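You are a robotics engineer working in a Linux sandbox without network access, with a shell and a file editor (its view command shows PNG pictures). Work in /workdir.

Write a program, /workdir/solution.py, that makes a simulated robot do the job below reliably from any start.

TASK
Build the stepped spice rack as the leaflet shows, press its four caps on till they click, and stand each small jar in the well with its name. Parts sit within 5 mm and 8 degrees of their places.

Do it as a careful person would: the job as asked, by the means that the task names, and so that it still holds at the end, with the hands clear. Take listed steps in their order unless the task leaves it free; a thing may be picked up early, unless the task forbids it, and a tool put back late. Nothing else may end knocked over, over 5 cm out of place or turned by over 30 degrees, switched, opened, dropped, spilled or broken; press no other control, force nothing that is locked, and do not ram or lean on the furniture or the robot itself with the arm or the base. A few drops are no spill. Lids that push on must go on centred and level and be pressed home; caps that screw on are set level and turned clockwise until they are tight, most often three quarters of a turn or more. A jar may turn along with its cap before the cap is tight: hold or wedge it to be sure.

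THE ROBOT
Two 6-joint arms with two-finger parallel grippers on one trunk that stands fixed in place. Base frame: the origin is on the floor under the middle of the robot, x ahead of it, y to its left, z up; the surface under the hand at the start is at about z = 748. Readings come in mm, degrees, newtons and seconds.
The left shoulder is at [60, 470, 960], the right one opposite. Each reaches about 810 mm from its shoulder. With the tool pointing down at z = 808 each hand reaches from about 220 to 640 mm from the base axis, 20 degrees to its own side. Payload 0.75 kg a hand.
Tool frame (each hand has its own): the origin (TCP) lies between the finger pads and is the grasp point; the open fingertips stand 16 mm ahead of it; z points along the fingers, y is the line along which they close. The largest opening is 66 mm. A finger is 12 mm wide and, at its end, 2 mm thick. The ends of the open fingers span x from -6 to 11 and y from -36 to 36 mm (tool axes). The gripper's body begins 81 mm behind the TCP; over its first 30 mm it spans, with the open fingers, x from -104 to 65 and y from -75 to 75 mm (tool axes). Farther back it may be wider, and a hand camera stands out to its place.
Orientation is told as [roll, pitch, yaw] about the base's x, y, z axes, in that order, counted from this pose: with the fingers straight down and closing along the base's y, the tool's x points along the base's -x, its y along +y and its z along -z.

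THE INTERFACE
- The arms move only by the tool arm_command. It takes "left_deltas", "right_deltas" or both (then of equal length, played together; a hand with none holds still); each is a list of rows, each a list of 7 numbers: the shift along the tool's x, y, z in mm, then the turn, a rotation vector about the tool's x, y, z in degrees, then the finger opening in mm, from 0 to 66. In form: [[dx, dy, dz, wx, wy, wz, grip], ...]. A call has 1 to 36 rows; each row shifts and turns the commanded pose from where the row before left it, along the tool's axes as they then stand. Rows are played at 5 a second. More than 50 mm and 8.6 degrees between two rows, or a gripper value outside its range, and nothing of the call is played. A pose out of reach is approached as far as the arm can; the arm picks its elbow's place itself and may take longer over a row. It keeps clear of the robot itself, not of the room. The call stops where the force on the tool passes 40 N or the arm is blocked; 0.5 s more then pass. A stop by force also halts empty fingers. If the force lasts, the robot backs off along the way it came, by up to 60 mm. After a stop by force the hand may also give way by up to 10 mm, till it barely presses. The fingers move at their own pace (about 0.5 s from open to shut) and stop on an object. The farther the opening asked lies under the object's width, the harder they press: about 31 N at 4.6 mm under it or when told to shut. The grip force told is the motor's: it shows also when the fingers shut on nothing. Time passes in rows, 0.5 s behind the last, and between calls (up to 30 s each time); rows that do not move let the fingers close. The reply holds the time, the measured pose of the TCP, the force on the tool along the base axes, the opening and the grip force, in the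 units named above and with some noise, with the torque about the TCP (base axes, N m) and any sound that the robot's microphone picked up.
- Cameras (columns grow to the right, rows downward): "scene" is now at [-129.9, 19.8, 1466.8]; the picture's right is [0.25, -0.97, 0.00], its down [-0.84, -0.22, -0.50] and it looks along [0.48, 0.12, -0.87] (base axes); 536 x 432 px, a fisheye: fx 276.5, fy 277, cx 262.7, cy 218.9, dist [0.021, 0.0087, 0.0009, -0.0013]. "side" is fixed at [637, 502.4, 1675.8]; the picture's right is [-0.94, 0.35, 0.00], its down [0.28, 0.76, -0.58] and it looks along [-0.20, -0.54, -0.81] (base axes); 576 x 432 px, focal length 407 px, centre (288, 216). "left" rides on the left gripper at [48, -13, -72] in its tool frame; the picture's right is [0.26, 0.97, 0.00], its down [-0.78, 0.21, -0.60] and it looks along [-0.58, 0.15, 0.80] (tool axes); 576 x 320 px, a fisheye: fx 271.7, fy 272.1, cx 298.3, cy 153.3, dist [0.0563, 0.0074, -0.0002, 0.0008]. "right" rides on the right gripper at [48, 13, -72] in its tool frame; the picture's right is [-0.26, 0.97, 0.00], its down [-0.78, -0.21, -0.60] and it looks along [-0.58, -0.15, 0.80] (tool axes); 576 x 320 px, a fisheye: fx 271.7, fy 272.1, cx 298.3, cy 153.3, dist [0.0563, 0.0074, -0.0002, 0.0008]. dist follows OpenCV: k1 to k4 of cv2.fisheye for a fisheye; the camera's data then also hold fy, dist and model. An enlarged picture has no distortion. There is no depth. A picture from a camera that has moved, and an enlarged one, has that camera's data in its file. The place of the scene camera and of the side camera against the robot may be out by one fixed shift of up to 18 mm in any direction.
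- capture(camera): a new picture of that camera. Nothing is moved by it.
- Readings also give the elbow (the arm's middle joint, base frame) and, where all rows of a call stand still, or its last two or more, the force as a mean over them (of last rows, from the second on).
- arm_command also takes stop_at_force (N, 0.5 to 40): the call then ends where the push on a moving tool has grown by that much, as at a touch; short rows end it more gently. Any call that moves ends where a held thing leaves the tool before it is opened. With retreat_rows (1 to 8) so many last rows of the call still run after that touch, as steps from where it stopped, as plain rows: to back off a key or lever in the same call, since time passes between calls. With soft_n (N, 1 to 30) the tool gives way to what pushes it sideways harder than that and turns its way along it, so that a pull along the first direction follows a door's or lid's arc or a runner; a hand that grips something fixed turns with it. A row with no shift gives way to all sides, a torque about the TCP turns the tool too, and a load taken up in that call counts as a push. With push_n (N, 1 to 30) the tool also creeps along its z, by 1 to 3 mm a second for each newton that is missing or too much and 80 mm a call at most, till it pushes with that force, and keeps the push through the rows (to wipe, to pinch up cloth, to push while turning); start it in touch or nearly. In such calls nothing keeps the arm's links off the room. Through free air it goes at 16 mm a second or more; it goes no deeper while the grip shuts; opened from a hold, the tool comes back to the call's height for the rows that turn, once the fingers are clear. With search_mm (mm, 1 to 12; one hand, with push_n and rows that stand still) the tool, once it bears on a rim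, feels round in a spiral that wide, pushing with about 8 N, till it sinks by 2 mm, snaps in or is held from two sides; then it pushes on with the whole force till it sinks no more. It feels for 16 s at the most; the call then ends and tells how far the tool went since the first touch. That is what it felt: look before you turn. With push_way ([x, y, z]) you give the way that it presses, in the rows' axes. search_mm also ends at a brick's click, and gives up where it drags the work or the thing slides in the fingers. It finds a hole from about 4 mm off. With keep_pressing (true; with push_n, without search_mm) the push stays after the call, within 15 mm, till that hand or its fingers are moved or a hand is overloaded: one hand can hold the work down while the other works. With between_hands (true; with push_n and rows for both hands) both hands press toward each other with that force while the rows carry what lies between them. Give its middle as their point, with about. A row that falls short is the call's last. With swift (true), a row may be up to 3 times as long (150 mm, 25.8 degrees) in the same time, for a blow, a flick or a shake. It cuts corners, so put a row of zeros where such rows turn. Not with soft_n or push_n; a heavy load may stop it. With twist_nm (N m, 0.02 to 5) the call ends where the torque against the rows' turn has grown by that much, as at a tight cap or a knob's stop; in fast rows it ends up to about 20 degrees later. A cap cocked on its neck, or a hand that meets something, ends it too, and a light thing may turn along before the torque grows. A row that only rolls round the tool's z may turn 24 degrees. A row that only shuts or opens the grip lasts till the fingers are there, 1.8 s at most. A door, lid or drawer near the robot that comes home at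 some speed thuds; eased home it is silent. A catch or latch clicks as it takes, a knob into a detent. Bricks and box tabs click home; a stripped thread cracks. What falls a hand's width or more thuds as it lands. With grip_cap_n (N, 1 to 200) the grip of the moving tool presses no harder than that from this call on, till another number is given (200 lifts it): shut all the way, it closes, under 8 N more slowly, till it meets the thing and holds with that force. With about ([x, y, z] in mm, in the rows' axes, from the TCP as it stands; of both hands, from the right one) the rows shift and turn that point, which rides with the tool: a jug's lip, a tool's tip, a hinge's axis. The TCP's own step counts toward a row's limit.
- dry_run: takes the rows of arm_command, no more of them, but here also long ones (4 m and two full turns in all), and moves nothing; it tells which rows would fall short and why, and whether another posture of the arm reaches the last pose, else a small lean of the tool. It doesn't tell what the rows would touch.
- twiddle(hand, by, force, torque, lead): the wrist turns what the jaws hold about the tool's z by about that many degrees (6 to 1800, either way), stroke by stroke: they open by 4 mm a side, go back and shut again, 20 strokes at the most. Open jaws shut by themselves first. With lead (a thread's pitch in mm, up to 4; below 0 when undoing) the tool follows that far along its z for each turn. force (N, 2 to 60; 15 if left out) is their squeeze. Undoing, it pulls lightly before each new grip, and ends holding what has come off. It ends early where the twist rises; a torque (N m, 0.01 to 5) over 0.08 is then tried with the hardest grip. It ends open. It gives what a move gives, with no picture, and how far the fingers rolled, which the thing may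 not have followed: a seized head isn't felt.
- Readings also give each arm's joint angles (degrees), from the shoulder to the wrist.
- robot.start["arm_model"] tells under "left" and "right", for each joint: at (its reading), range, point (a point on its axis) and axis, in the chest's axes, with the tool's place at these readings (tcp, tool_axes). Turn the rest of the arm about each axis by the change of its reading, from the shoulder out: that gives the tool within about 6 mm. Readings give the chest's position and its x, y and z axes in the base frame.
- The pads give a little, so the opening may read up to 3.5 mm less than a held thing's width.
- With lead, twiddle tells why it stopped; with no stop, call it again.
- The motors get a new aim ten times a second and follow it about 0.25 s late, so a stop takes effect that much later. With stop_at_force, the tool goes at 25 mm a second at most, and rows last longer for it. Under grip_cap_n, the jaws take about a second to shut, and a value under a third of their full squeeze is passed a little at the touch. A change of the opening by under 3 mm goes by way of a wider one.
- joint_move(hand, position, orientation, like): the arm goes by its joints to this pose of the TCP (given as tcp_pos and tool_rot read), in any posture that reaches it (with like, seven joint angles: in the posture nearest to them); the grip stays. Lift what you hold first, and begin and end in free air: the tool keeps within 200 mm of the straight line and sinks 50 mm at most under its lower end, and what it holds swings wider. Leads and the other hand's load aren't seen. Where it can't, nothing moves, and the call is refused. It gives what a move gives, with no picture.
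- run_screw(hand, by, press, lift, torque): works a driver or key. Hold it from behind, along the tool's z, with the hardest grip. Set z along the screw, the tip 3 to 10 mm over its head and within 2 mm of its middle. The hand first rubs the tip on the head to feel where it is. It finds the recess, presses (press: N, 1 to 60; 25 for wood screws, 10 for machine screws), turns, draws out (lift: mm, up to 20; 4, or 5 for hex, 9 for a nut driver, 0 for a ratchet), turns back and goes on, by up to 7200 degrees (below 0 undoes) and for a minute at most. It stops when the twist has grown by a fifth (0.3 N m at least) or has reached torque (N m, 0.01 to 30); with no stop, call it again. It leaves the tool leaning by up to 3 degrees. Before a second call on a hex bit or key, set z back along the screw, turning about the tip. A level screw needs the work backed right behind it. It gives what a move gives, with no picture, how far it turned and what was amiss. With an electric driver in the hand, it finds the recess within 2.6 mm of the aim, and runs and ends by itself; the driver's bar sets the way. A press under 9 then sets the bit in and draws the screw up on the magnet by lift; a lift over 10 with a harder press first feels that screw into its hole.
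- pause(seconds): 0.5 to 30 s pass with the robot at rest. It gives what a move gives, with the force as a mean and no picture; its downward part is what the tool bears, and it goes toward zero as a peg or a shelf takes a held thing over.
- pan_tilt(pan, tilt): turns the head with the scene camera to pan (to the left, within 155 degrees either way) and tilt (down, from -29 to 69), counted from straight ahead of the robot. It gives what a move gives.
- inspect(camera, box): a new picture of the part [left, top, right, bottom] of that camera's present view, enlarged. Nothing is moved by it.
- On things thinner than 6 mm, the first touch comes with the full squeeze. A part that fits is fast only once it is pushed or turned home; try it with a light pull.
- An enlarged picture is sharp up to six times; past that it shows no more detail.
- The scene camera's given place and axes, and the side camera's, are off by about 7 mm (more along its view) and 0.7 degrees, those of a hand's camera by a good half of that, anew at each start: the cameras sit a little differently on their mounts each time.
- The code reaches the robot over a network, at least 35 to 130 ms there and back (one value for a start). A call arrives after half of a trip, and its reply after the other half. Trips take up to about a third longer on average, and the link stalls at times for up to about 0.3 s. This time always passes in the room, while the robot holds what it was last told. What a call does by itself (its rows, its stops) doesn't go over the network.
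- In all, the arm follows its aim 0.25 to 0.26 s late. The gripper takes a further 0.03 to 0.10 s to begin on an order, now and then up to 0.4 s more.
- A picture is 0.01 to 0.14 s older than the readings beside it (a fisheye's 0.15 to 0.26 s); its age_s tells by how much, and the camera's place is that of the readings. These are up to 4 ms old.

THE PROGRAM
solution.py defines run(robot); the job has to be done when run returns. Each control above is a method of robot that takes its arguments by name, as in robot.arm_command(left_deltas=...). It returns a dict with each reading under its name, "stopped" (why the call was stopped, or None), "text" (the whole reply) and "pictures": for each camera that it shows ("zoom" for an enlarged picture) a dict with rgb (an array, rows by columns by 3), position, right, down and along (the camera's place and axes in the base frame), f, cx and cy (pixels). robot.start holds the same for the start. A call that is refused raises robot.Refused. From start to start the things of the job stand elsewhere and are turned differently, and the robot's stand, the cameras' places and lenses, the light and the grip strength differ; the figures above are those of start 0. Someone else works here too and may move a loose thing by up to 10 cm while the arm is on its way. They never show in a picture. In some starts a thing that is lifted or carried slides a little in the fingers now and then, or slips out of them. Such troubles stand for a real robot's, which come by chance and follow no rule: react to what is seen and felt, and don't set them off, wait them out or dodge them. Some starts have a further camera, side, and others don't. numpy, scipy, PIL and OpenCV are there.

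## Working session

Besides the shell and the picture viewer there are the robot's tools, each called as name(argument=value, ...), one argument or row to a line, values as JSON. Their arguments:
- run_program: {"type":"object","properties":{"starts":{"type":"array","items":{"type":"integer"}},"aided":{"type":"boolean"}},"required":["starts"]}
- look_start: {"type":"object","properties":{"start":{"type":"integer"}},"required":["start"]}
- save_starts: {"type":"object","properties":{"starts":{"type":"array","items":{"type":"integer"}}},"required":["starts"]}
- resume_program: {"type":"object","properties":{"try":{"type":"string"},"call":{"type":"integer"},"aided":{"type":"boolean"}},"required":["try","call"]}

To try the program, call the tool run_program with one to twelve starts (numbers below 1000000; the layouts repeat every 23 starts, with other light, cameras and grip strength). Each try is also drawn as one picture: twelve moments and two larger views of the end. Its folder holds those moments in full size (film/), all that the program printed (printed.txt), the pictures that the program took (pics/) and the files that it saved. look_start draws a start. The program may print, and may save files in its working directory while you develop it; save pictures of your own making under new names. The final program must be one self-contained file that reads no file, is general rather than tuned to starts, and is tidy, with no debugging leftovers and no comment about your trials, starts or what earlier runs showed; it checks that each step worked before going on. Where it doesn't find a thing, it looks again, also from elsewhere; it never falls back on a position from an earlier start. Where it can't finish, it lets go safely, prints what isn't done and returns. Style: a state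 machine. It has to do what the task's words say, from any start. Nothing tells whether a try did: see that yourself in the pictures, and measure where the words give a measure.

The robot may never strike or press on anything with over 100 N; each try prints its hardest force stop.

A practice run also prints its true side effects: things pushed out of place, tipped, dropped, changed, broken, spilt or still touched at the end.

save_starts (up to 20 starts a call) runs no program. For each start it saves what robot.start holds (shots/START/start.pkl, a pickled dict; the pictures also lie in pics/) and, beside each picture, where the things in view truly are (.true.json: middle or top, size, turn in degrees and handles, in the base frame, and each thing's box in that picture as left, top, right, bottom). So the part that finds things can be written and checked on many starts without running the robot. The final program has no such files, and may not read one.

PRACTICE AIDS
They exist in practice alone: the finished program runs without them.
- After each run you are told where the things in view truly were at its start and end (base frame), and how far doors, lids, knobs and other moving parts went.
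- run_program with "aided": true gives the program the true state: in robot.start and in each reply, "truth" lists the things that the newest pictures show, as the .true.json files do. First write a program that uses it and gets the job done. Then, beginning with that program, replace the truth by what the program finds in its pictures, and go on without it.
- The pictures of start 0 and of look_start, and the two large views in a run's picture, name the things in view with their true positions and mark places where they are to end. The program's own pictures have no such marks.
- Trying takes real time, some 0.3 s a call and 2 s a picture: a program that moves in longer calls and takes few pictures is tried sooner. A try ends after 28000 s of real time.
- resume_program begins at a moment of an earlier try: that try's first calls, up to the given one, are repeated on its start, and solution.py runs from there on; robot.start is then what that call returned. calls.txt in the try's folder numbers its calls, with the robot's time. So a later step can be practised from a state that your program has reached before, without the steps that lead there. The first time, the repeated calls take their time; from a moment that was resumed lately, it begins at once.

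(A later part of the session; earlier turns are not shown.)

```bash
cd /workdir; ls; wc -l dev/parts/*.py; cat dev/exp.py; cat dev/lib.py; free -m
```

```text
data
dev
pics
runs
shots
solution.py
start0
v
   109 dev/parts/p10_geometry.py
    94 dev/parts/p20_kinematics.py
   159 dev/parts/p30_shapes.py
   151 dev/parts/p35_kit.py
   277 dev/parts/p40_fitting.py
    43 dev/parts/p45_gripper.py
   275 dev/parts/p50_arm.py
    97 dev/parts/p55_plan.py
   252 dev/parts/p57_finder.py
   262 dev/parts/p70_planning.py
   338 dev/parts/p75_world.py
   150 dev/parts/p80_seats.py
   441 dev/parts/p90_machine.py
  2648 total
"""dev helpers for experiments"""
from viz import *
import lib,time,os
START=int(os.getcwd().split('start')[-1]) if 'start' in os.getcwd() else 0
if 'start' in os.getcwd(): LOGFILE[0]=open('log.txt','w')
def truth(r):
    t=r.get('truth') or []; return t['things'] if isinstance(t,dict) else t
N=[0]
def shown(self,fit):
    N[0]+=1; cv2.imwrite('fit%03d.jpg'%N[0],np.hstack([np.pad(i,((0,(536 if len(fit.views)>1 else len(i))-len(i)),(0,0),(0,0))) for i in [draw(v,fit.bodies) for v in fit.views]]))
    f=lambda t:'('+' '.join('%.1f'%x for x in t).replace('-0.0','0').replace('0.0','0')+')'
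    log('   look %d sup %.2f %d'%(N[0],*fit.support()),*['| cam '+f(u.twist) if isinstance(u.members[0],View) else '| %s %.2f %d w%.2f %s'%(u.members[0].name,*fit.support(*u.members),fit.weakest(u),f(u.twist)) for u in fit.unknowns if len(u.members)>1 or not isinstance(u.members[0],View)])
World.shown=shown
def rel(A,B):
    D=inverse(A)@B; return np.r_[D[:3,3],rotation_vector(D[:3,:3])]
CUR=[None,0]
class Replay:
    '''offline robot: plays back the replies of a run (or only its pictures)'''
    Refused=KeyError
    def __init__(s,run):
        s.dir='/workdir/runs/'+run; s.R={}; s.start=None
        import glob
        ns=[int(l.split()[0]) for l in open(s.dir+'/calls.txt') if 'capture' in l or 'inspect' in l]
        ps=sorted(glob.glob(s.dir+'/pics/*.png'),key=lambda p:int(p.split('/')[-1].split('_')[0])); s.P=dict(zip(ns[::-1],ps[::-1]))
        try:
            o=open(s.dir+'/replies.pkl','rb')
            while True: n,k,kw,r=pickle.load(o); s.R[n]=k,r
        except (EOFError,FileNotFoundError): pass
    def __getattr__(s,k):
        import glob,json
        def f(**kw):
            n=CUR[1]; k0,r=s.R.get(n,(k,{'text':'','pictures':{}}))
            assert k0==k,(n,k0,k)
            for p in [s.P[n]] if n in s.P else []:
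                c=p[:-4].split('_')[-1]
                if c not in r['pictures']:
                    j=json.load(open(p[:-4]+'.json')); r['pictures'][c]=j
                r['pictures'][c]['rgb']=cv2.imread(p)[:,:,::-1]
            return r
        return f
def replay(run,call):
    import sys
    sys.modules['__main__'].Refused=KeyError; os.chdir('/workdir/v'); LOGFILE[0]=sys.stdout; attach(Replay(run)); World.PICTURE_DELAY=0
    return load('%s/ckpt_%d.pkl'%(run,call))
class Proxy:
    def __getattr__(s,k):
        if k.startswith('__'): raise AttributeError(k)
        v=getattr(CUR[0],k)
        if k in('start','Refused'): return v
        def f(*a,**kw):
            CUR[1]+=1; r=v(*a,**kw)
            if not isinstance(CUR[0],Replay):
                with open('replies.pkl','ab') as o: pickle.dump((CUR[1],k,kw,{**r,'pictures':{c:{a:b for a,b in p.items() if a!='rgb'} for c,p in r.get('pictures',{}).items()}}),o)
            if r.get('stopped'): log('   STOP',k,r['stopped'])
            for line in r['text'].split('\n'):
                if 'sound' in line.lower() or 'heard' in line.lower(): log('   TEXT',line[:200])
            return r
        return f
def attach(robot): CUR[0]=robot; return Proxy()
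def save(X,tag,quiet=False): pickle.dump((X,CUR[1],N[0]),open('ckpt_%s.pkl'%tag,'wb'))
def load(path):
    X,CUR[1],N[0]=pickle.load(open('/workdir/runs/'+path,'rb'))
    for p in X[0].world.parts: p.shape=SHAPES[p.kind]
    return X
def _gs(self):
    d=dict(self.__dict__); d.pop('tone',None); d.pop('reply',None); return d
def _ss(self,d):
    self.__dict__.update(d); self.tone=cv2.GaussianBlur(self.rgb.astype(np.float32)+24.0,(0,0),0.7)
View.__getstate__=_gs; View.__setstate__=_ss
T0=time.time()
def checkpoint(self,state):
    t=self.world.arms[0].reply.get('time_s',0),self.world.arms[1].reply.get('time_s',0)
    if state.__name__ in ('choose','recover','search'):
        save((self,state.__name__),str(CUR[1]),quiet=True)
    log('[%s call %d t %.0f cpu %.0f real %.0f]'%(state.__name__,CUR[1],max(t),time.process_time(),time.time()-T0))
    pickle.dump(RECORDS,open('records.pkl','wb'))
    if STOP[0] and STOP[0](self,state.__name__): raise SystemExit
STOP=[None]
Builder.checkpoint=checkpoint
def go(robot,ckpt=None,stop=None):
    robot=attach(robot); cv2.setNumThreads(1); STOP[0]=stop
    if ckpt:
        B,name=load(ckpt); B.tries.clear()
    else: B,name=Builder(robot),'survey'
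    try: B.run(getattr(B,name))
    except SystemExit: pass
    except Exception:
        import traceback; log(traceback.format_exc()); print(traceback.format_exc()[-300:])
"""dev: all parts in one namespace"""
import glob as _g, os as _o
for _f in sorted(_g.glob('/workdir/dev/parts/p*.py')):
    exec(compile(open(_f).read(), _f, 'exec'), globals())
               total        used        free      shared  buff/cache   available
Mem:            3984         335        3583          13         284        3649
Swap:              0           0           0
```

```bash
cd /workdir/dev/parts; cat p90_machine.py
```

```text
# ----------------------------------------------------------------------------------------------
# The state machine
# ----------------------------------------------------------------------------------------------

class Builder:
    """Each state does one piece of the work, checks it, and returns the state that follows."""

    LOOKOUTS = ((30, 60), (-60, 130), (-90, 20), (-70, 290), (80, 300), (-60, 450), (100, 450),
                (170, 300))
    PULLS = (0.0, 20.0, 30.0, 41.0)
    PRESSING = (8.0, 14.0, 20.0, 26.0)

    def __init__(self, robot):
        self.world = World(robot)
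        self.seats = leaflet_seats()
        self.site = self.seat = self.part = self.transfer = self.socket = None
        self.tries = collections.Counter()
        self.pressed = {}

    def run(self, state):
        while state:
            self.checkpoint(state)  # DEV
            try:
                state = state()
            except Bumped:
                log("  BUMPED", __import__("sys").exc_info()[1])
                state = self.recover

    def checkpoint(self, state):  # DEV
        pass  # DEV

    def again(self, what, limit):
        """Counts a try at something for the present seat; false once there have been too many."""
        self.tries[self.seat, what] += 1
        return self.tries[self.seat, what] <= limit

    @property
    def arm(self):
        return self.transfer.arm

    def lookouts(self, arm):
        spots = [(x, y * arm.side, 0) for x, y in self.LOOKOUTS]
        return place(self.world.one("board").frame, spots)

    # Finding things

    def survey(self):
        """Finds the parts with the head camera, and calibrates both arms against them."""
        world = self.world
        if not self.again("survey", 3):
            return self.finish
        tiles = world.survey()
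        if tiles is None or world.missing("plinth"):
            return self.survey
        views = [view for arm in world.arms for view in world.calibrate(arm, self.lookouts(arm))]
        world.review(tiles, views)
        if any(world.missing(kind) for kind in STOCK):
            world.sift(views, tiles + views)
        if not (world.find_front(tiles) or world.find_front(views)):
            return self.survey
        log("missing", {k: world.missing(k) for k in STOCK if world.missing(k)})
        self.site = self.best_site()
        return self.choose

    def search(self):
        """Finds the rack and the missing parts with the head camera, then from over the bench."""
        world = self.world
        if not self.again("search", 8):
            return self.finish
        world.park()
        tiles = world.screened(world.head.tiles())
        world.follow_rack(tiles)
        world.discover(tiles)
        for arm in world.arms:
            for spot in self.lookouts(arm):
                if not self.seat or self.candidates():
                    return self.choose
                views = world.calibrate(arm, [spot])
                world.sift(views, views + tiles)
        return self.choose

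    def candidates(self):
        """The loose parts for the present seat; one that is already at the seat goes first."""
        parts = [part for part in self.world.loose() if part.name == self.seat.name]
        return [part for part in parts if length(part.position - self.goal[:3, 3]) < 30.0] or parts

    @property
    def goal(self):
        return self.world.one("plinth").frame @ self.seat.frame

    # Setting the plinth within reach

    def best_site(self):
        """Where, at most a few centimetres nearer, the plinth's seats are easiest to reach."""
        world, costs = self.world, {}
        plinth, board = world.one("plinth"), world.one("board")
        for pull in self.PULLS:
            frame = shifted(plinth.frame, (-pull, 0.0, 0.0))
            if pull and Terrain([board]).gap(frame[None], body_points(plinth.shape), 4.0)[0] < -5.0:
                break
            built = world.obstacles(plinth, *world.loose()) + [Part("plinth", frame)]
            costs[pull] = 3.0 * (pull > 0.0) + pull / 20.0
            for seat in self.seats:
                part = Part(seat.kind, frame @ seat.frame)
                transfer = Planner(world.arms, part, built).easiest([part.frame])
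                costs[pull] += transfer.cost if transfer else 40.0
                built.append(part)
        log("site", np.round(plinth.position), {k: round(float(v)) for k, v in costs.items()})
        return plinth.position - (min(costs, key=costs.get), 0.0, 0.0)

    def draw_near(self):
        """Slides the bare plinth to its site, with fingertips pressed on its top."""
        world, plinth = self.world, self.world.one("plinth")
        way = self.site - plinth.position
        ground = Terrain([Part("plinth", shifted(plinth.frame, way))], floor=0.0)
        for part in world.loose():
            if ground.level(place(part.frame, body_points(part.shape)), 6.0).any():
                return self.move_aside(part, [Body(Shape().box((-150, -190, 0), (150, 190, 20)),
                                                   plinth.frame)])
        top = plinth.position + PLINTH_HEIGHT * UP
        self.transfer = world.touch([top + ahead * unit(way) for ahead in (55, 0, -55)], plinth)
        if not self.transfer or not self.again("draw", 5):
            self.site = None
            return self.choose
        arm, tool = self.arm, self.transfer.start @ self.transfer.grasp.tool
        world.transit(arm, arm.lifted(tool, 30.0), 0.0)
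        fit = world.look(arm, [plinth.doubt((2.0, 2.0, 0.0), (0.0, 0.0, 0.5))], plinth)
        if not fit or fit.doubted:
            return self.search
        way = self.site - plinth.position
        arm.column(tool, 30.0, 0.0)
        arm.lean(tool, -12.0 * UP)
        touched = arm.tool
        log("DRAW", arm.hand, way, "tilt %.0f" % (180 - lean_of(tool)), (touched - tool)[:3, 3], arm.force)
        arm.slide([shifted(touched, share * way) for share in np.linspace(0.0, 1.0, 12)],
                  6.0 * unit(way) - 12.0 * UP)
        log("  drawn", (arm.tool - touched)[:3, 3], arm.force)
        plinth.frame = shifted(plinth.frame, (arm.tool - touched)[:3, 3] * (1, 1, 0))
        arm.relax()
        arm.column(arm.tool, 0.0, 40.0)
        world.follow_rack(world.screened([world.head.zoom(plinth, 60.0)]))
        log("  left to go", self.site - plinth.position, yaw_of(plinth.frame))
        return self.choose

    # Bringing a part

    def choose(self):
        """Takes the next step of the leaflet and plans how a part gets there."""
        world = self.world
        self.seat = next((seat for seat in self.seats if seat.part is None), None)
        if self.site is not None and length(self.site - world.one("plinth").position) > 4.0:
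            return self.draw_near
        self.site = None
        if self.unclicked():
            return self.press
        if self.seat is None:
            return self.inspect
        if not self.candidates():
            return self.search
        routes = [(route, part) for part in self.candidates()
                  if (route := Planner(world.arms, part, world.obstacles(part)).route(self.goal))]
        if not routes:
            return self.make_way
        route, self.part = min(routes, key=lambda entry: entry[0][0].cost)
        self.transfer = route[0]
        log("STEP", self.seat.words, "cost %.1f" % route[0].cost, [(t.arm.hand, *np.round(t.end[:2, 3]).tolist()) for t in route], "grasp", np.round(self.transfer.grasp.tool[:3, 3]), "tilt %.0f" % (180 - lean_of(route[-1].end @ route[-1].grasp.tool)))
        return self.fetch

    def make_way(self):
        """Finds the neighbour that leaves the hand no room at a part or at its seat."""
        world, wanted = self.world, self.candidates()[0]
        ends = [wanted, Body(wanted.shape, self.goal)]
        nearest = sorted((part for part in world.loose() if part is not wanted), key=lambda part: min(
            end.shape.distance(place(inverse(end.frame), [part.middle]))[0] for end in ends))[:5]
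        for count, part in enumerate(nearest, 1):
            others = world.obstacles(wanted, *nearest[:count])
            if Planner(world.arms, wanted, others).route(self.goal):
                low, high = wanted.shape.bounds()
                room = Shape().box(low - 90.0, high + 90.0)
                return self.move_aside(part, [Body(room, end.frame) for end in ends])
        world.parts.remove(wanted)
        return self.search

    def move_aside(self, part, reserved):
        route = Planner(self.world.arms, part, self.world.obstacles(part)).route(None, reserved)
        if not route:
            self.world.parts.remove(part)
            return self.search
        self.part, self.transfer = part, route[0]
        log("ASIDE", part.name, np.round(part.position), [(t.arm.hand, *np.round(t.end[:2, 3]).tolist()) for t in route])
        return self.fetch

    def fetch(self):
        """Goes to the part, makes sure that it is still there, and takes it."""
        world, arm, part, grasp = self.world, self.arm, self.part, self.transfer.grasp
        if not self.again("fetch", 16):
            return self.finish
        part.frame = self.transfer.start
        tool = part.frame @ grasp.tool
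        opening = Terrain(world.obstacles(part)).opening(tool, grasp.width)
        rises = np.arange(25.0, 120.0, 5.0)
        tools = np.array([shifted(tool, rise * UP) for rise in rises])
        rise = rises[np.argmax(Terrain([part]).finger_gap(tools, opening, 14.0) > 10.0)]
        world.transit(arm, arm.lifted(tool, rise), opening)
        fit = world.look(arm, [part.resting_doubt()], None if part.round else part)
        if not fit or fit.doubted:
            return self.lose
        if world.refresh(fit.views[:1], world.neighbours(part, tool[:3, 3])):
            return self.search
        if length(part.position - self.transfer.start[:3, 3]) > 6.0:
            return self.choose
        tool = part.frame @ grasp.tool
        arm.column(tool, rise, 0.0)
        fit = world.look(arm, [part.doubt((1.0, 1.0, 0.3), (0.0, 0.0, 0.7))])
        if not fit or fit.doubted:
            arm.column(tool, 0.0, rise)
            return self.lose
        tool = part.frame @ grasp.tool
        log("  before closing", twist_between(np.eye(4), inverse(tool) @ arm.tool))
        if length(twist_between(tool, arm.tool)[:3]) > 2.0:
            arm.slide([tool] * 2)
        offset = twist_between(np.eye(4), inverse(tool) @ arm.tool)
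        arm.grip(0.0)
        log("  width", arm.width)
        if not -5.0 < arm.width - grasp.width < 2.5:
            arm.grip(opening)
            arm.column(tool, 0.0, rise)
            return self.lose
        arm.held = part
        arm.grasp = grasp.tool @ nudged(np.eye(4), offset * (1, 0, 1, 0, 1, 0))
        arm.column(arm.tool, 0.0, 30.0)
        return self.carry

    def lose(self):
        """The part is not where it was thought to be."""
        self.world.parts.remove(self.part)
        return self.search

    def holding(self):
        return self.arm.width > self.transfer.grasp.width - 6.0

    def weigh_up(self, doubts=(), rivals=(), head=False):
        """Measures how the part sits in the fingers; false if that cannot be seen."""
        arm, part = self.arm, self.part
        part.frame = arm.load
        axes = rotation((0, 0, yaw_of(arm.tool @ flat_pose(0, 0, 0, 90)) - 90.0))
        shift = (0.7, 1.5, 1.5) if part.round else (1.7, 1.2, 1.7)
        doubt = part.doubt(shift, (1.0, 2.5, 1.0), pose(place(arm.tool, FINGERTIP), axes))
        slid = [shifted(part.frame, -depth * UP) for depth in (5.0, 10.0, 15.0, 21.0)]
        fit = self.world.look(arm, [doubt, *doubts], part if head or not part.round else None,
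                              (part, [*rivals, *slid]))
        return bool(fit) and not any(group in fit.doubted for group in ([part], self.world.rack()))

    def carry(self):
        """Takes the part to over its seat, or puts it down where it can be taken anew."""
        world, arm, part, end = self.world, self.arm, self.part, self.transfer.end
        if self.transfer.final:
            self.socket = Socket(self.seat, world.rack(), inverse(self.goal) @ end)
            world.transit(arm, arm.lifted(self.socket.approach(12.0) @ arm.grasp, 13.0))
            return self.insert
        world.transit(arm, arm.lifted(end @ arm.grasp, 25.0))
        if not self.weigh_up() and not self.holding():
            return self.recover
        arm.column(end @ arm.grasp, 25.0, -1.0)
        self.let_go(shifted(end, (arm.load - end)[:3, 3] * (1, 1, 0)))
        fit = world.look(arm, [part.resting_doubt()])
        return self.choose if fit and not fit.doubted else self.lose

    def let_go(self, frame):
        arm, part = self.arm, self.part
        tool, part.frame = arm.tool, frame
        arm.relax()
        arm.grip(Terrain(self.world.obstacles(part)).opening(tool, self.transfer.grasp.width))
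        arm.held = None
        arm.column(tool, 0.0, 35.0)

    # Mounting it

    def insert(self):
        """Lines the part up over its seat by sight, works it in, and sees whether it went in."""
        arm, part, socket, joint = self.arm, self.part, self.socket, self.socket.joint
        attempt = self.tries[self.seat, self.transfer] + 1
        head = attempt > 1 and part.kind != "cap"
        if not self.again(self.transfer, 8) or not self.weigh_up(socket.doubts(), head=head):
            return self.recover
        ways = [socket.way_in(first, attempt) for first in range(socket.count)]
        first = int(np.argmin([arm.effort(way[0] @ arm.grasp, place(socket.plinth.frame, foot))
                               for way, foot in zip(ways, self.seat.feet)]))
        hover, *way = ways[first]
        if part.kind == "shelf" and socket.miss(arm.load)[:, 2].max() > joint.entry + 15.0:
            arm.go(socket.approach(11.0) @ arm.grasp)
        for _ in range(3):
            arm.go(hover @ arm.grasp)
            error = socket.miss(arm.load) - socket.miss(hover)
            log("  hover miss", first, error.round(1).tolist())
            if np.abs(error[first, :2]).max() < 0.9:
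                break
        arm.slide([frame @ arm.grasp for frame in way])
        felt = arm.load
        log("  felt", socket.miss(felt).round(1).tolist())
        seen = self.weigh_up(socket.doubts(), socket.rivals(joint.tried), head)
        log("  IN?", seen, socket.miss(arm.load).round(1).tolist())
        signs = [arm.load] * seen + [felt] * part.round
        if not (self.holding() and signs
                and all(socket.holds(frame, joint.stuck - 2.8) for frame in signs)):
            arm.slide([frame @ arm.grasp for frame in socket.way_out(arm.load)])
            return self.insert
        if joint.tried:
            heights = np.linspace(joint.tried, -1.5, round(joint.tried / 3) + 2)[1:]
            arm.slide([socket.over(height) @ arm.grasp for height in heights])
            log("  sunk", socket.miss(arm.load).round(1).tolist())
        self.let_go(socket.over(0.0))
        return self.check

    def check(self):
        """Sees whether the part stays in its seat; a doubtful sight is checked from elsewhere."""
        world, arm, part, socket = self.world, self.arm, self.part, self.socket
        sightings = []
        for view in range(4):
            part.frame = socket.over(0.0)
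            if view and not world.visit(arm, part.middle, 190.0, view):
                break
            play = part.doubt(*((2.5, 3.0) if view > 1 else (1.0, 0.7)))
            fit = world.look(arm, [play, *socket.doubts()], part if view or not part.round else None,
                             (part, socket.rivals(0.0)[1:]))
            if fit and [part] not in fit.doubted:
                log("  STAYS", socket.miss(part.frame).round(1).tolist())
                if socket.holds(part.frame, socket.joint.home):
                    self.seat.part, part.seated = part, self.seat.frame @ socket.spin
                    return self.choose
                sightings.append(part.frame)
                if len(sightings) == 2:
                    break
        if not sightings:
            return self.lose
        part.frame = sightings[-1]
        return self.choose

    def unclicked(self):
        """Seats of caps not yet pressed, or pressed before one was heard to come off."""
        sounds = self.world.robot.sounds
        seats = [seat for seat in self.seats if seat.kind == "cap" and seat.part]
        owing = sounds["snap"] - sounds["pop"] < len(seats)
        return [seat for seat in seats if seat.part not in self.pressed
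                or (owing and self.pressed[seat.part] < sounds["pop"])]

    def press(self):
        """Presses a cap with shut fingertips, harder and harder, until it clicks."""
        world, sounds, seat = self.world, self.world.robot.sounds, self.unclicked()[-1]
        cap, socket = seat.part, Socket(seat, world.rack(), np.eye(4))
        self.transfer = world.touch([place(socket.over(0.0), CAP_HEIGHT * UP)], cap)
        if not self.transfer or not self.again(("press", seat), 6):
            return self.finish
        log("PRESS", seat.words, self.arm.hand, "%.1f" % self.transfer.cost, dict(sounds))
        arm, tool = self.arm, self.transfer.start @ self.transfer.grasp.tool
        touch = inverse(socket.over(0.0)) @ tool
        world.transit(arm, arm.lifted(tool, 25.0), 0.0)
        fit = world.look(arm, socket.doubts())
        if not fit or world.rack() in fit.doubted:
            return self.recover
        tool, snaps = socket.over(0.0) @ touch, sounds["snap"]
        arm.go(shifted(tool, 10.0 * UP))
        arm.column(tool, 10.0, 0.0)
        for force in self.PRESSING:
            arm.lean(tool, -force * UP)
            height = (arm.tool - tool)[2, 3]
            log("  press", force, (arm.tool - tool)[:3, 3], arm.force)
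            if sounds["snap"] > snaps or height < -6.0:
                break
        arm.relax()
        arm.column(tool, 0.0, 30.0)
        if sounds["snap"] > snaps or -6.0 < height < 4.5:
            self.pressed[cap] = sounds["pop"]
            return self.choose
        self.seat, self.part, self.socket = seat, cap, socket
        seat.part = cap.seated = None
        self.pressed.pop(cap, None)
        cap.frame = socket.over(height)
        return self.check if height < 0.0 else self.choose

    # Troubles, and the end

    def recover(self):
        """Backs off after something unforeseen; a part still held is put down to be taken anew."""
        world = self.world
        if not self.again("recover", 8):
            return self.finish
        for arm in world.arms:
            if not arm.parked:
                arm.relax()
                if arm.held and not self.holding():
                    world.parts.remove(arm.held)
                    arm.held = None
                if not arm.held and arm.width > arm.opening + 3.0:
                    arm.grip(min(arm.width + 8.0, FULL_OPENING))
                arm.column(arm.tool, 0.0, 30.0)
        if not world.rack():
            return self.survey
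        if not any(arm.held for arm in world.arms):
            return self.search
        arm, part = self.arm, self.part
        if world.follow_rack(world.screened([world.head.zoom(world.one("plinth"), 100.0)])):
            return self.carry
        planner = Planner([arm], part, world.obstacles(part),
                          [Grasp(arm.grasp, self.transfer.grasp.width, 0.0)])
        transfer = planner.put_down()
        if not transfer:
            return self.finish
        self.transfer = transfer
        return self.carry

    def inspect(self):
        """With the hands out of the way, sees that every jar still stands in its well."""
        world = self.world
        world.park()
        views = world.screened([world.head.zoom(world.one("plinth"), 30.0)])
        world.follow_rack(views)
        gone = world.refresh(views, [seat.part for seat in self.seats if seat.kind == "jar"])
        for seat in self.seats:
            if seat.part in gone:
                seat.part = None
        return self.choose if gone else self.finish

    def finish(self):
        """Lets go of anything still held, takes the hands away, and tells what is not done."""
        world = self.world
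        with contextlib.suppress(Bumped):
            if any(arm.held for arm in world.arms):
                arm, terrain = self.arm, Terrain(world.obstacles(self.part))
                drop = world.clearance(arm, terrain, arm.q[None], 0.0, arm.width)
                arm.column(shifted(arm.tool, -max(drop, 0.0) * UP), max(drop, 0.0), 0.0)
                self.let_go(arm.load)
            world.park()
        undone = [seat.words for seat in self.seats if seat.part is None]
        undone += ["click of the " + seat.words for seat in self.unclicked()]
        print("Not done: " + ", ".join(undone) if undone else "The rack is built and filled.")


def run(robot):
    builder = Builder(robot)
    builder.run(builder.survey)
```

```bash
cd /workdir/dev/parts; cat p80_seats.py p35_kit.py
```

```text
# ----------------------------------------------------------------------------------------------
# The leaflet's steps, and the motions by which a part is worked into its place
# ----------------------------------------------------------------------------------------------

# How a kind of part is mounted: the points at which it goes in, the kind that carries it, and the
# heights over its seat at which it first touches, at which it sticks if it is not lined up, down to
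# which it is tried, and under which it counts as home.
Joint = collections.namedtuple("Joint", "feet carrier entry stuck tried home")
ENDS = ((0, SIDE_Y, 0), (0, -SIDE_Y, 0))
JOINTS = {"side": Joint(((75, 0, 0), (-75, 0, 0)), "plinth", GROOVE_DEPTH, GROOVE_DEPTH, 5.5, 4.5),
          "shelf": Joint(ENDS, "side", PEG_HEIGHT, PEG_HEIGHT, 16.0, 6.0),
          "rail": Joint(ENDS, "side", 20.0, 10.0, 3.0, 4.5),
          "jar": Joint(((0, 0, 0),), "shelf", WELL_DEPTH, WELL_DEPTH, 0.0, 4.0),
          "cap": Joint(((0, 0, 0),), "side", PEG_HEIGHT - SHELF_THICKNESS, 7.0, 0.0, 10.0)}


class Seat:
    """A part's place in the plinth's frame, and the part once it is there."""

    def __init__(self, kind, name, position, words):
        self.kind, self.name, self.words = kind, name, words
        self.frame = pose(position)
        self.feet = place(self.frame, JOINTS[kind].feet)
        self.part = None


def leaflet_seats():
    """All places, in the order in which the leaflet has them filled."""
    floor = PLINTH_HEIGHT - GROOVE_DEPTH
    ends = {"left": SIDE_Y, "right": -SIDE_Y}
    tiers = {"light shelf": LOW_PEG, "dark shelf": HIGH_PEG}
    seats = [Seat("side", "side", (0, y, floor), f"{end} side") for end, y in ends.items()]
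    seats += [Seat("shelf", name, (x, 0, floor + z), name) for name, (x, z) in tiers.items()]
    seats += [Seat("cap", "cap", (x, y, floor + z + SHELF_THICKNESS), f"{end} cap of the {name}")
              for name, (x, z) in tiers.items() for end, y in ends.items()]
    seats.append(Seat("rail", "rail", (RAIL_SEAT[0], 0, floor + RAIL_SEAT[1]), "rail"))
    for name, (x, z) in reversed(tiers.items()):
        height = floor + z + SHELF_THICKNESS - WELL_DEPTH
        seats += [Seat("jar", spice, (x, (well - 2) * WELL_PITCH, height), f"{spice} jar")
                  for well, spice in enumerate(reversed(WELLS[name]))]
    return seats


class Socket:
    """A seat as it stands now: it follows the measured poses of the parts that carry it.

    Offsets are in the rack's axes, a row for each foot; spin is the part's turn in its seat.
    """

    BACK = np.array([1.0, 0.0, 0.0])
    RAIL_ROLL = -8.0

    def __init__(self, seat, rack, spin):
        self.seat, self.rack, self.spin = seat, rack, spin
        self.plinth, self.joint, self.count = rack[0], JOINTS[seat.kind], len(seat.feet)
        bearers = [part for part in rack if part.kind == self.joint.carrier]
        self.carriers = [min(bearers, key=lambda part: part.shape.distance(
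            place(inverse(part.seated), [foot]))[0]) for foot in seat.feet]

    def anchors(self):
        """How far each opening is from where the plinth alone would have it."""
        into, mouths = inverse(self.plinth.frame), self.seat.feet + self.joint.entry * UP
        return np.array([place(into @ part.frame @ inverse(part.seated), mouth) - mouth
                         for part, mouth in zip(self.carriers, mouths)])

    def frame(self, offsets, roll=0.0):
        """The part's pose with its feet at these offsets, rolled about the line of the openings."""
        offsets = self.anchors() + offsets
        span = self.seat.feet[0] - self.seat.feet[-1]
        turn = np.degrees(np.cross(span, offsets[0] - offsets[-1]) / max(span @ span, 1.0))
        rolled = nudged(np.eye(4), np.r_[0, 0, 0, roll * unit(span)], self.joint.stuck * UP)
        moved = nudged(self.seat.frame, np.r_[offsets.mean(axis=0), turn])
        return self.plinth.frame @ moved @ rolled @ self.spin

    def over(self, heights):
        return self.frame(np.multiply.outer(heights, UP))

    def miss(self, frame):
        """The offsets of a part at this pose."""
        feet = place(inverse(self.plinth.frame) @ frame @ inverse(self.spin), self.joint.feet)
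        return feet - self.seat.feet - self.anchors()

    def holds(self, frame, height):
        """Whether a part at this pose is in line with the openings and under a height."""
        miss = self.miss(frame)
        return np.abs(miss[:, :2]).max() < 3.8 and miss[:, 2].max() < height

    def doubts(self):
        """Sets the mounted parts back to their seats, and tells how they may have shifted."""
        for part in self.rack:
            part.frame = self.plinth.frame @ part.seated
        frame = self.plinth.frame
        return [(self.rack, own_spread(frame, (1.5, 1.5, 0.0), (0.0, 0.0, 0.4)), frame[:3, 3])] + [
            part.doubt((0.5, 0.4, 0.0), (0.6 * (part.kind == "side"), 0.0, 0.15), part.frame)
            for part in dict.fromkeys(self.carriers) if part is not self.plinth]

    def rivals(self, lowest):
        """The poses in which each foot has either sunk to a height or stayed on top."""
        levels = sorted({lowest, self.joint.stuck, self.joint.entry})
        return [self.over(heights) for heights in itertools.product(levels, repeat=self.count)]

    def approach(self, rise):
        """A pose over the openings; a shelf keeps to the front, clear of the step behind it."""
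        return self.frame((self.joint.entry + rise) * UP
                          - 7.0 * (self.seat.kind == "shelf") * self.BACK)

    def way_in(self, first, attempt):
        """Poses from just over the openings down: each foot in turn feels for its own and sinks.

        Later attempts aim a little to one side or another. The rail comes rolled forward and
        too far back, so that its lower edge catches in the notches as it is drawn to the front.
        """
        kind, entry = self.seat.kind, self.joint.entry
        along = unit(self.seat.feet[0] - self.seat.feet[-1]) if self.count > 1 else np.eye(3)[1]
        across = np.cross(UP, along)
        leading = (np.arange(self.count) == first)[:, None]
        aside = 1.3 * (attempt > 2) * rotation((0, 0, 150.0 * attempt))[:, 0]
        lag, roll = (2.5 * self.BACK, self.RAIL_ROLL) if kind == "rail" else (0.0, 0.0)
        rows = [(entry + 2.5 + 4.0 * ~leading) * UP + lag]

        def move(offsets, steps):
            rows.extend(np.linspace(rows[-1], offsets + 0.0 * rows[-1], steps + 1)[1:])

        def sweep(way):
            rows.extend([rows[-1] + share * way for share in (0.5, 1, 0.3, -0.3, -1, -0.5, 0)])

        move(rows[-1] - 4.5 * UP, 3)
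        if kind in ("side", "shelf", "jar"):
            sweep(1.8 * across * leading)
        if kind in ("side", "rail", "jar"):
            sweep(2.0 * along)
        if self.count > 1:
            move((entry - 2.0 - 3.0 * leading) * UP + lag, 3)
            sweep(2.5 * along if kind == "rail" else 2.5 * across * ~leading)
        if kind == "rail":
            move(8.5 * UP + lag, 4)
            move(7.0 * UP - lag, 6)
            sweep(2.5 * along)
            sweep(1.5 * self.BACK * (2.0 * leading - 1.0))
        move(self.joint.tried * UP, 4)
        rolls = roll * np.minimum(np.arange(len(rows))[::-1] / 3.0, 1.0)
        return [self.frame(offsets + aside, turn) for offsets, turn in zip(rows, rolls)]

    def way_out(self, frame):
        """Poses that lift a part straight off the openings and level it."""
        miss = self.miss(frame)
        clear = miss * (1, 1, 0) + (self.joint.entry + 7.0) * UP
        return [self.frame(offsets) for offsets in np.linspace(miss, clear, 7)[1:]]


# ----------------------------------------------------------------------------------------------
# The kit. Each part's origin is the middle of its underside. In the finished rack x runs from
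# the front to the back and y to the left.
# ----------------------------------------------------------------------------------------------

TABLE_TOP, BOARD_TOP = 748.0, 760.0
BOARD_HALF = np.array([169.7, 429.5])
HOLDERS = ((-105.0, 90.0), (-105.0, -90.0))
PLINTH_HEIGHT, GROOVE_DEPTH = 20.0, 12.0
SIDE_Y = 145.0
LOW_PEG, HIGH_PEG = (-42.4, 30.0), (21.0, 78.0)
PEG_HEIGHT = 24.0
SHELF_THICKNESS, WELL_DEPTH, WELL_PITCH = 14.0, 7.0, 51.0
RAIL_SEAT = (63.5, 105.0)
JAR_RADIUS, JAR_HEIGHT = 20.0, 70.0
CAP_RADIUS, CAP_HEIGHT = 9.0, 17.0
WEIGHTS = {"side": 0.7, "shelf": 1.3, "rail": 0.3, "jar": 0.7, "cap": 0.0}


def plinth_shape():
    shape = Shape().box((-88, -162, 0), (88, 162, PLINTH_HEIGHT))
    for y in (SIDE_Y, -SIDE_Y):
        shape.loop([(x, y + across, PLINTH_HEIGHT) for x, across in
                    ((-75.6, -5.5), (75.6, -5.5), (75.6, 5.5), (-75.6, 5.5))])
    return shape


def side_shape():
    low, high = LOW_PEG[1], HIGH_PEG[1]
    shape = Shape().prism([(-75, 0), (75, 0), (75, 125), (69, 125), (69, 115), (58, 115), (58, 125),
                           (52, 125), (52, high), (-10, high), (-10, low), (-75, low)], -5, 5)
    for front, back, top in ((-75, 75, low), (-10, 75, high), (52, 75, 115), (52, 58, 125),
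                             (69, 75, 125)):
        shape.box((front, -5, 0), (back, 5, top), outlined=False)
    for x, z in (LOW_PEG, HIGH_PEG):
        shape.drum(x, 0, 4.0, z, z + PEG_HEIGHT - 0.5).ring(x, 0, z + PEG_HEIGHT - 0.2, 3.5)
        shape.lathe(x, 0, [(4.0, z), (4.0, z + PEG_HEIGHT - 1.0)])
    return shape


def shelf_shape():
    shape = Shape().box((-28, -156, 0), (28, 156, SHELF_THICKNESS))
    for well in range(-2, 3):
        shape.ring(0, well * WELL_PITCH, SHELF_THICKNESS, 21.0)
    for y in (SIDE_Y, -SIDE_Y):
        shape.ring(0, y, SHELF_THICKNESS, 4.5)
    return shape


def rail_shape():
    inner, outer = SIDE_Y - 5.8, SIDE_Y + 5.8
    shape = Shape()
    for near, far, bottom in ((-158, 158, 10), (-inner, inner, 0), (outer, 158, 0),
                              (-158, -outer, 0)):
        shape.box((-5, near, bottom), (5, far, 20), outlined=False)
    half = [(inner, 0), (inner, 10), (outer, 10), (outer, 0), (158, 0), (158, 20)]
    profile = half + [(-y, z) for y, z in reversed(half)]
    for x in (-5, 5):
        shape.loop([(x, y, z) for y, z in profile])
    shape.lines += [(np.array([-5.0, y, z]), np.array([5.0, y, z])) for y, z in profile]
    return shape


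def jar_shape():
    spice, filling, lid, top = 18.3, 46.5, 56.2, 70.6
    shape = Shape().drum(0, 0, spice, 0, top).drum(0, 0, JAR_RADIUS, lid, top - 1.0)
    for z, radius in ((top, 19.0), (top, 17.5), (lid, JAR_RADIUS), (filling, spice), (3.0, spice)):
        shape.ring(0, 0, z, radius)
    shape.lathe(0, 0, [(spice, 3.0), (spice, filling)])
    return shape.lathe(0, 0, [(JAR_RADIUS, lid), (JAR_RADIUS, top - 1.0), (19.0, top)])


def cap_shape():
    shoulder, crown, foot = 12.3, 6.05, 8.8
    shape = Shape().drum(0, 0, CAP_RADIUS, 0, shoulder).drum(0, 0, crown, 0, CAP_HEIGHT)
    shape.ring(0, 0, CAP_HEIGHT, crown).ring(0, 0, 0, foot)
    return shape.lathe(0, 0, [(foot, 0), (CAP_RADIUS, shoulder), (crown, CAP_HEIGHT)])


def board_shape():
    """The work board, from the middle of its top, with the two holders for the sides."""
    shape = Shape().box((*-BOARD_HALF, TABLE_TOP - BOARD_TOP), (*BOARD_HALF, 0))
    for x, y in HOLDERS:
        for near in (-16.0, 5.6):
            shape.box((x + near, y - 30, 0), (x + near + 10.4, y + 30, 13))
    return shape


def leaflet_shape():
    """The leaflet on its easel, from the middle of its lower edge."""
    half, depth, height = 212.0, 140.0, 275.0
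    shape = Shape().line((0, -half, 3), (0, half, 3))
    for y in (half, -half):
        shape.line((0, y, 3), (depth / 3, y, height / 3 + 2))
    for step in np.arange(8) / 8:
        shape.box((depth * step + 2, -half, 0), (depth + 20, half, height * step + 3), False)
    return shape


SHAPES = {"plinth": plinth_shape(), "side": side_shape(), "shelf": shelf_shape(),
          "rail": rail_shape(), "jar": jar_shape(), "cap": cap_shape(), "board": board_shape(),
          "leaflet": leaflet_shape()}


class Part(Body):
    """A thing of the job. Once it is mounted, seated is its pose in the plinth's frame."""

    def __init__(self, kind, frame, name="", shape=None):
        super().__init__(shape or SHAPES[kind], frame, name or kind)
        self.kind = kind
        self.seated = None

    @property
    def mounted(self):
        return self.seated is not None

    @property
    def round(self):
        return self.kind in ("jar", "cap")

    @property
    def middle(self):
        return place(self.frame, self.shape.middle)

    @property
    def upright(self):
        return lean_of(self.frame) < 30.0

    def overlaps(self, other):
        """Whether the two reach well into each other."""
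        low, high = self.shape.bounds()
        points = np.vstack([box_points(low + 4.0, high - 4.0, 5.0), self.shape.middle])
        points = place(inverse(other.frame) @ self.frame, points[self.shape.distance(points) < -3.0])
        return other.kind != "board" and bool((other.shape.distance(points) < -1.0).any())

    def doubt(self, shift, turn, frame=None):
        """The spread of the pose, about a frame or else in world axes about the part's middle."""
        frame = pose(self.middle) if frame is None else frame
        scatter = own_spread(frame, shift, turn)
        if self.round:
            scatter[3:] -= np.outer(self.frame[:3, 2], self.frame[:3, 2]) @ scatter[3:]
        return [self], np.where(np.abs(scatter) > 1e-6, scatter, 0.0), frame[:3, 3]

    def resting_doubt(self):
        """The doubt about a loose part that has not been seen from nearby."""
        if self.round:
            return self.doubt((3.0, 3.0, 0.7), (0.0, 0.0, 5.0))
        shift = {"rail": (2.5, 6.0, 0.7), "shelf": (3.0, 3.0, 1.5), "side": (3.0, 3.0, 0.7)}
        return self.doubt(shift[self.kind], (0.5, 3.0 * (self.kind == "shelf"), 1.5), self.frame)
```

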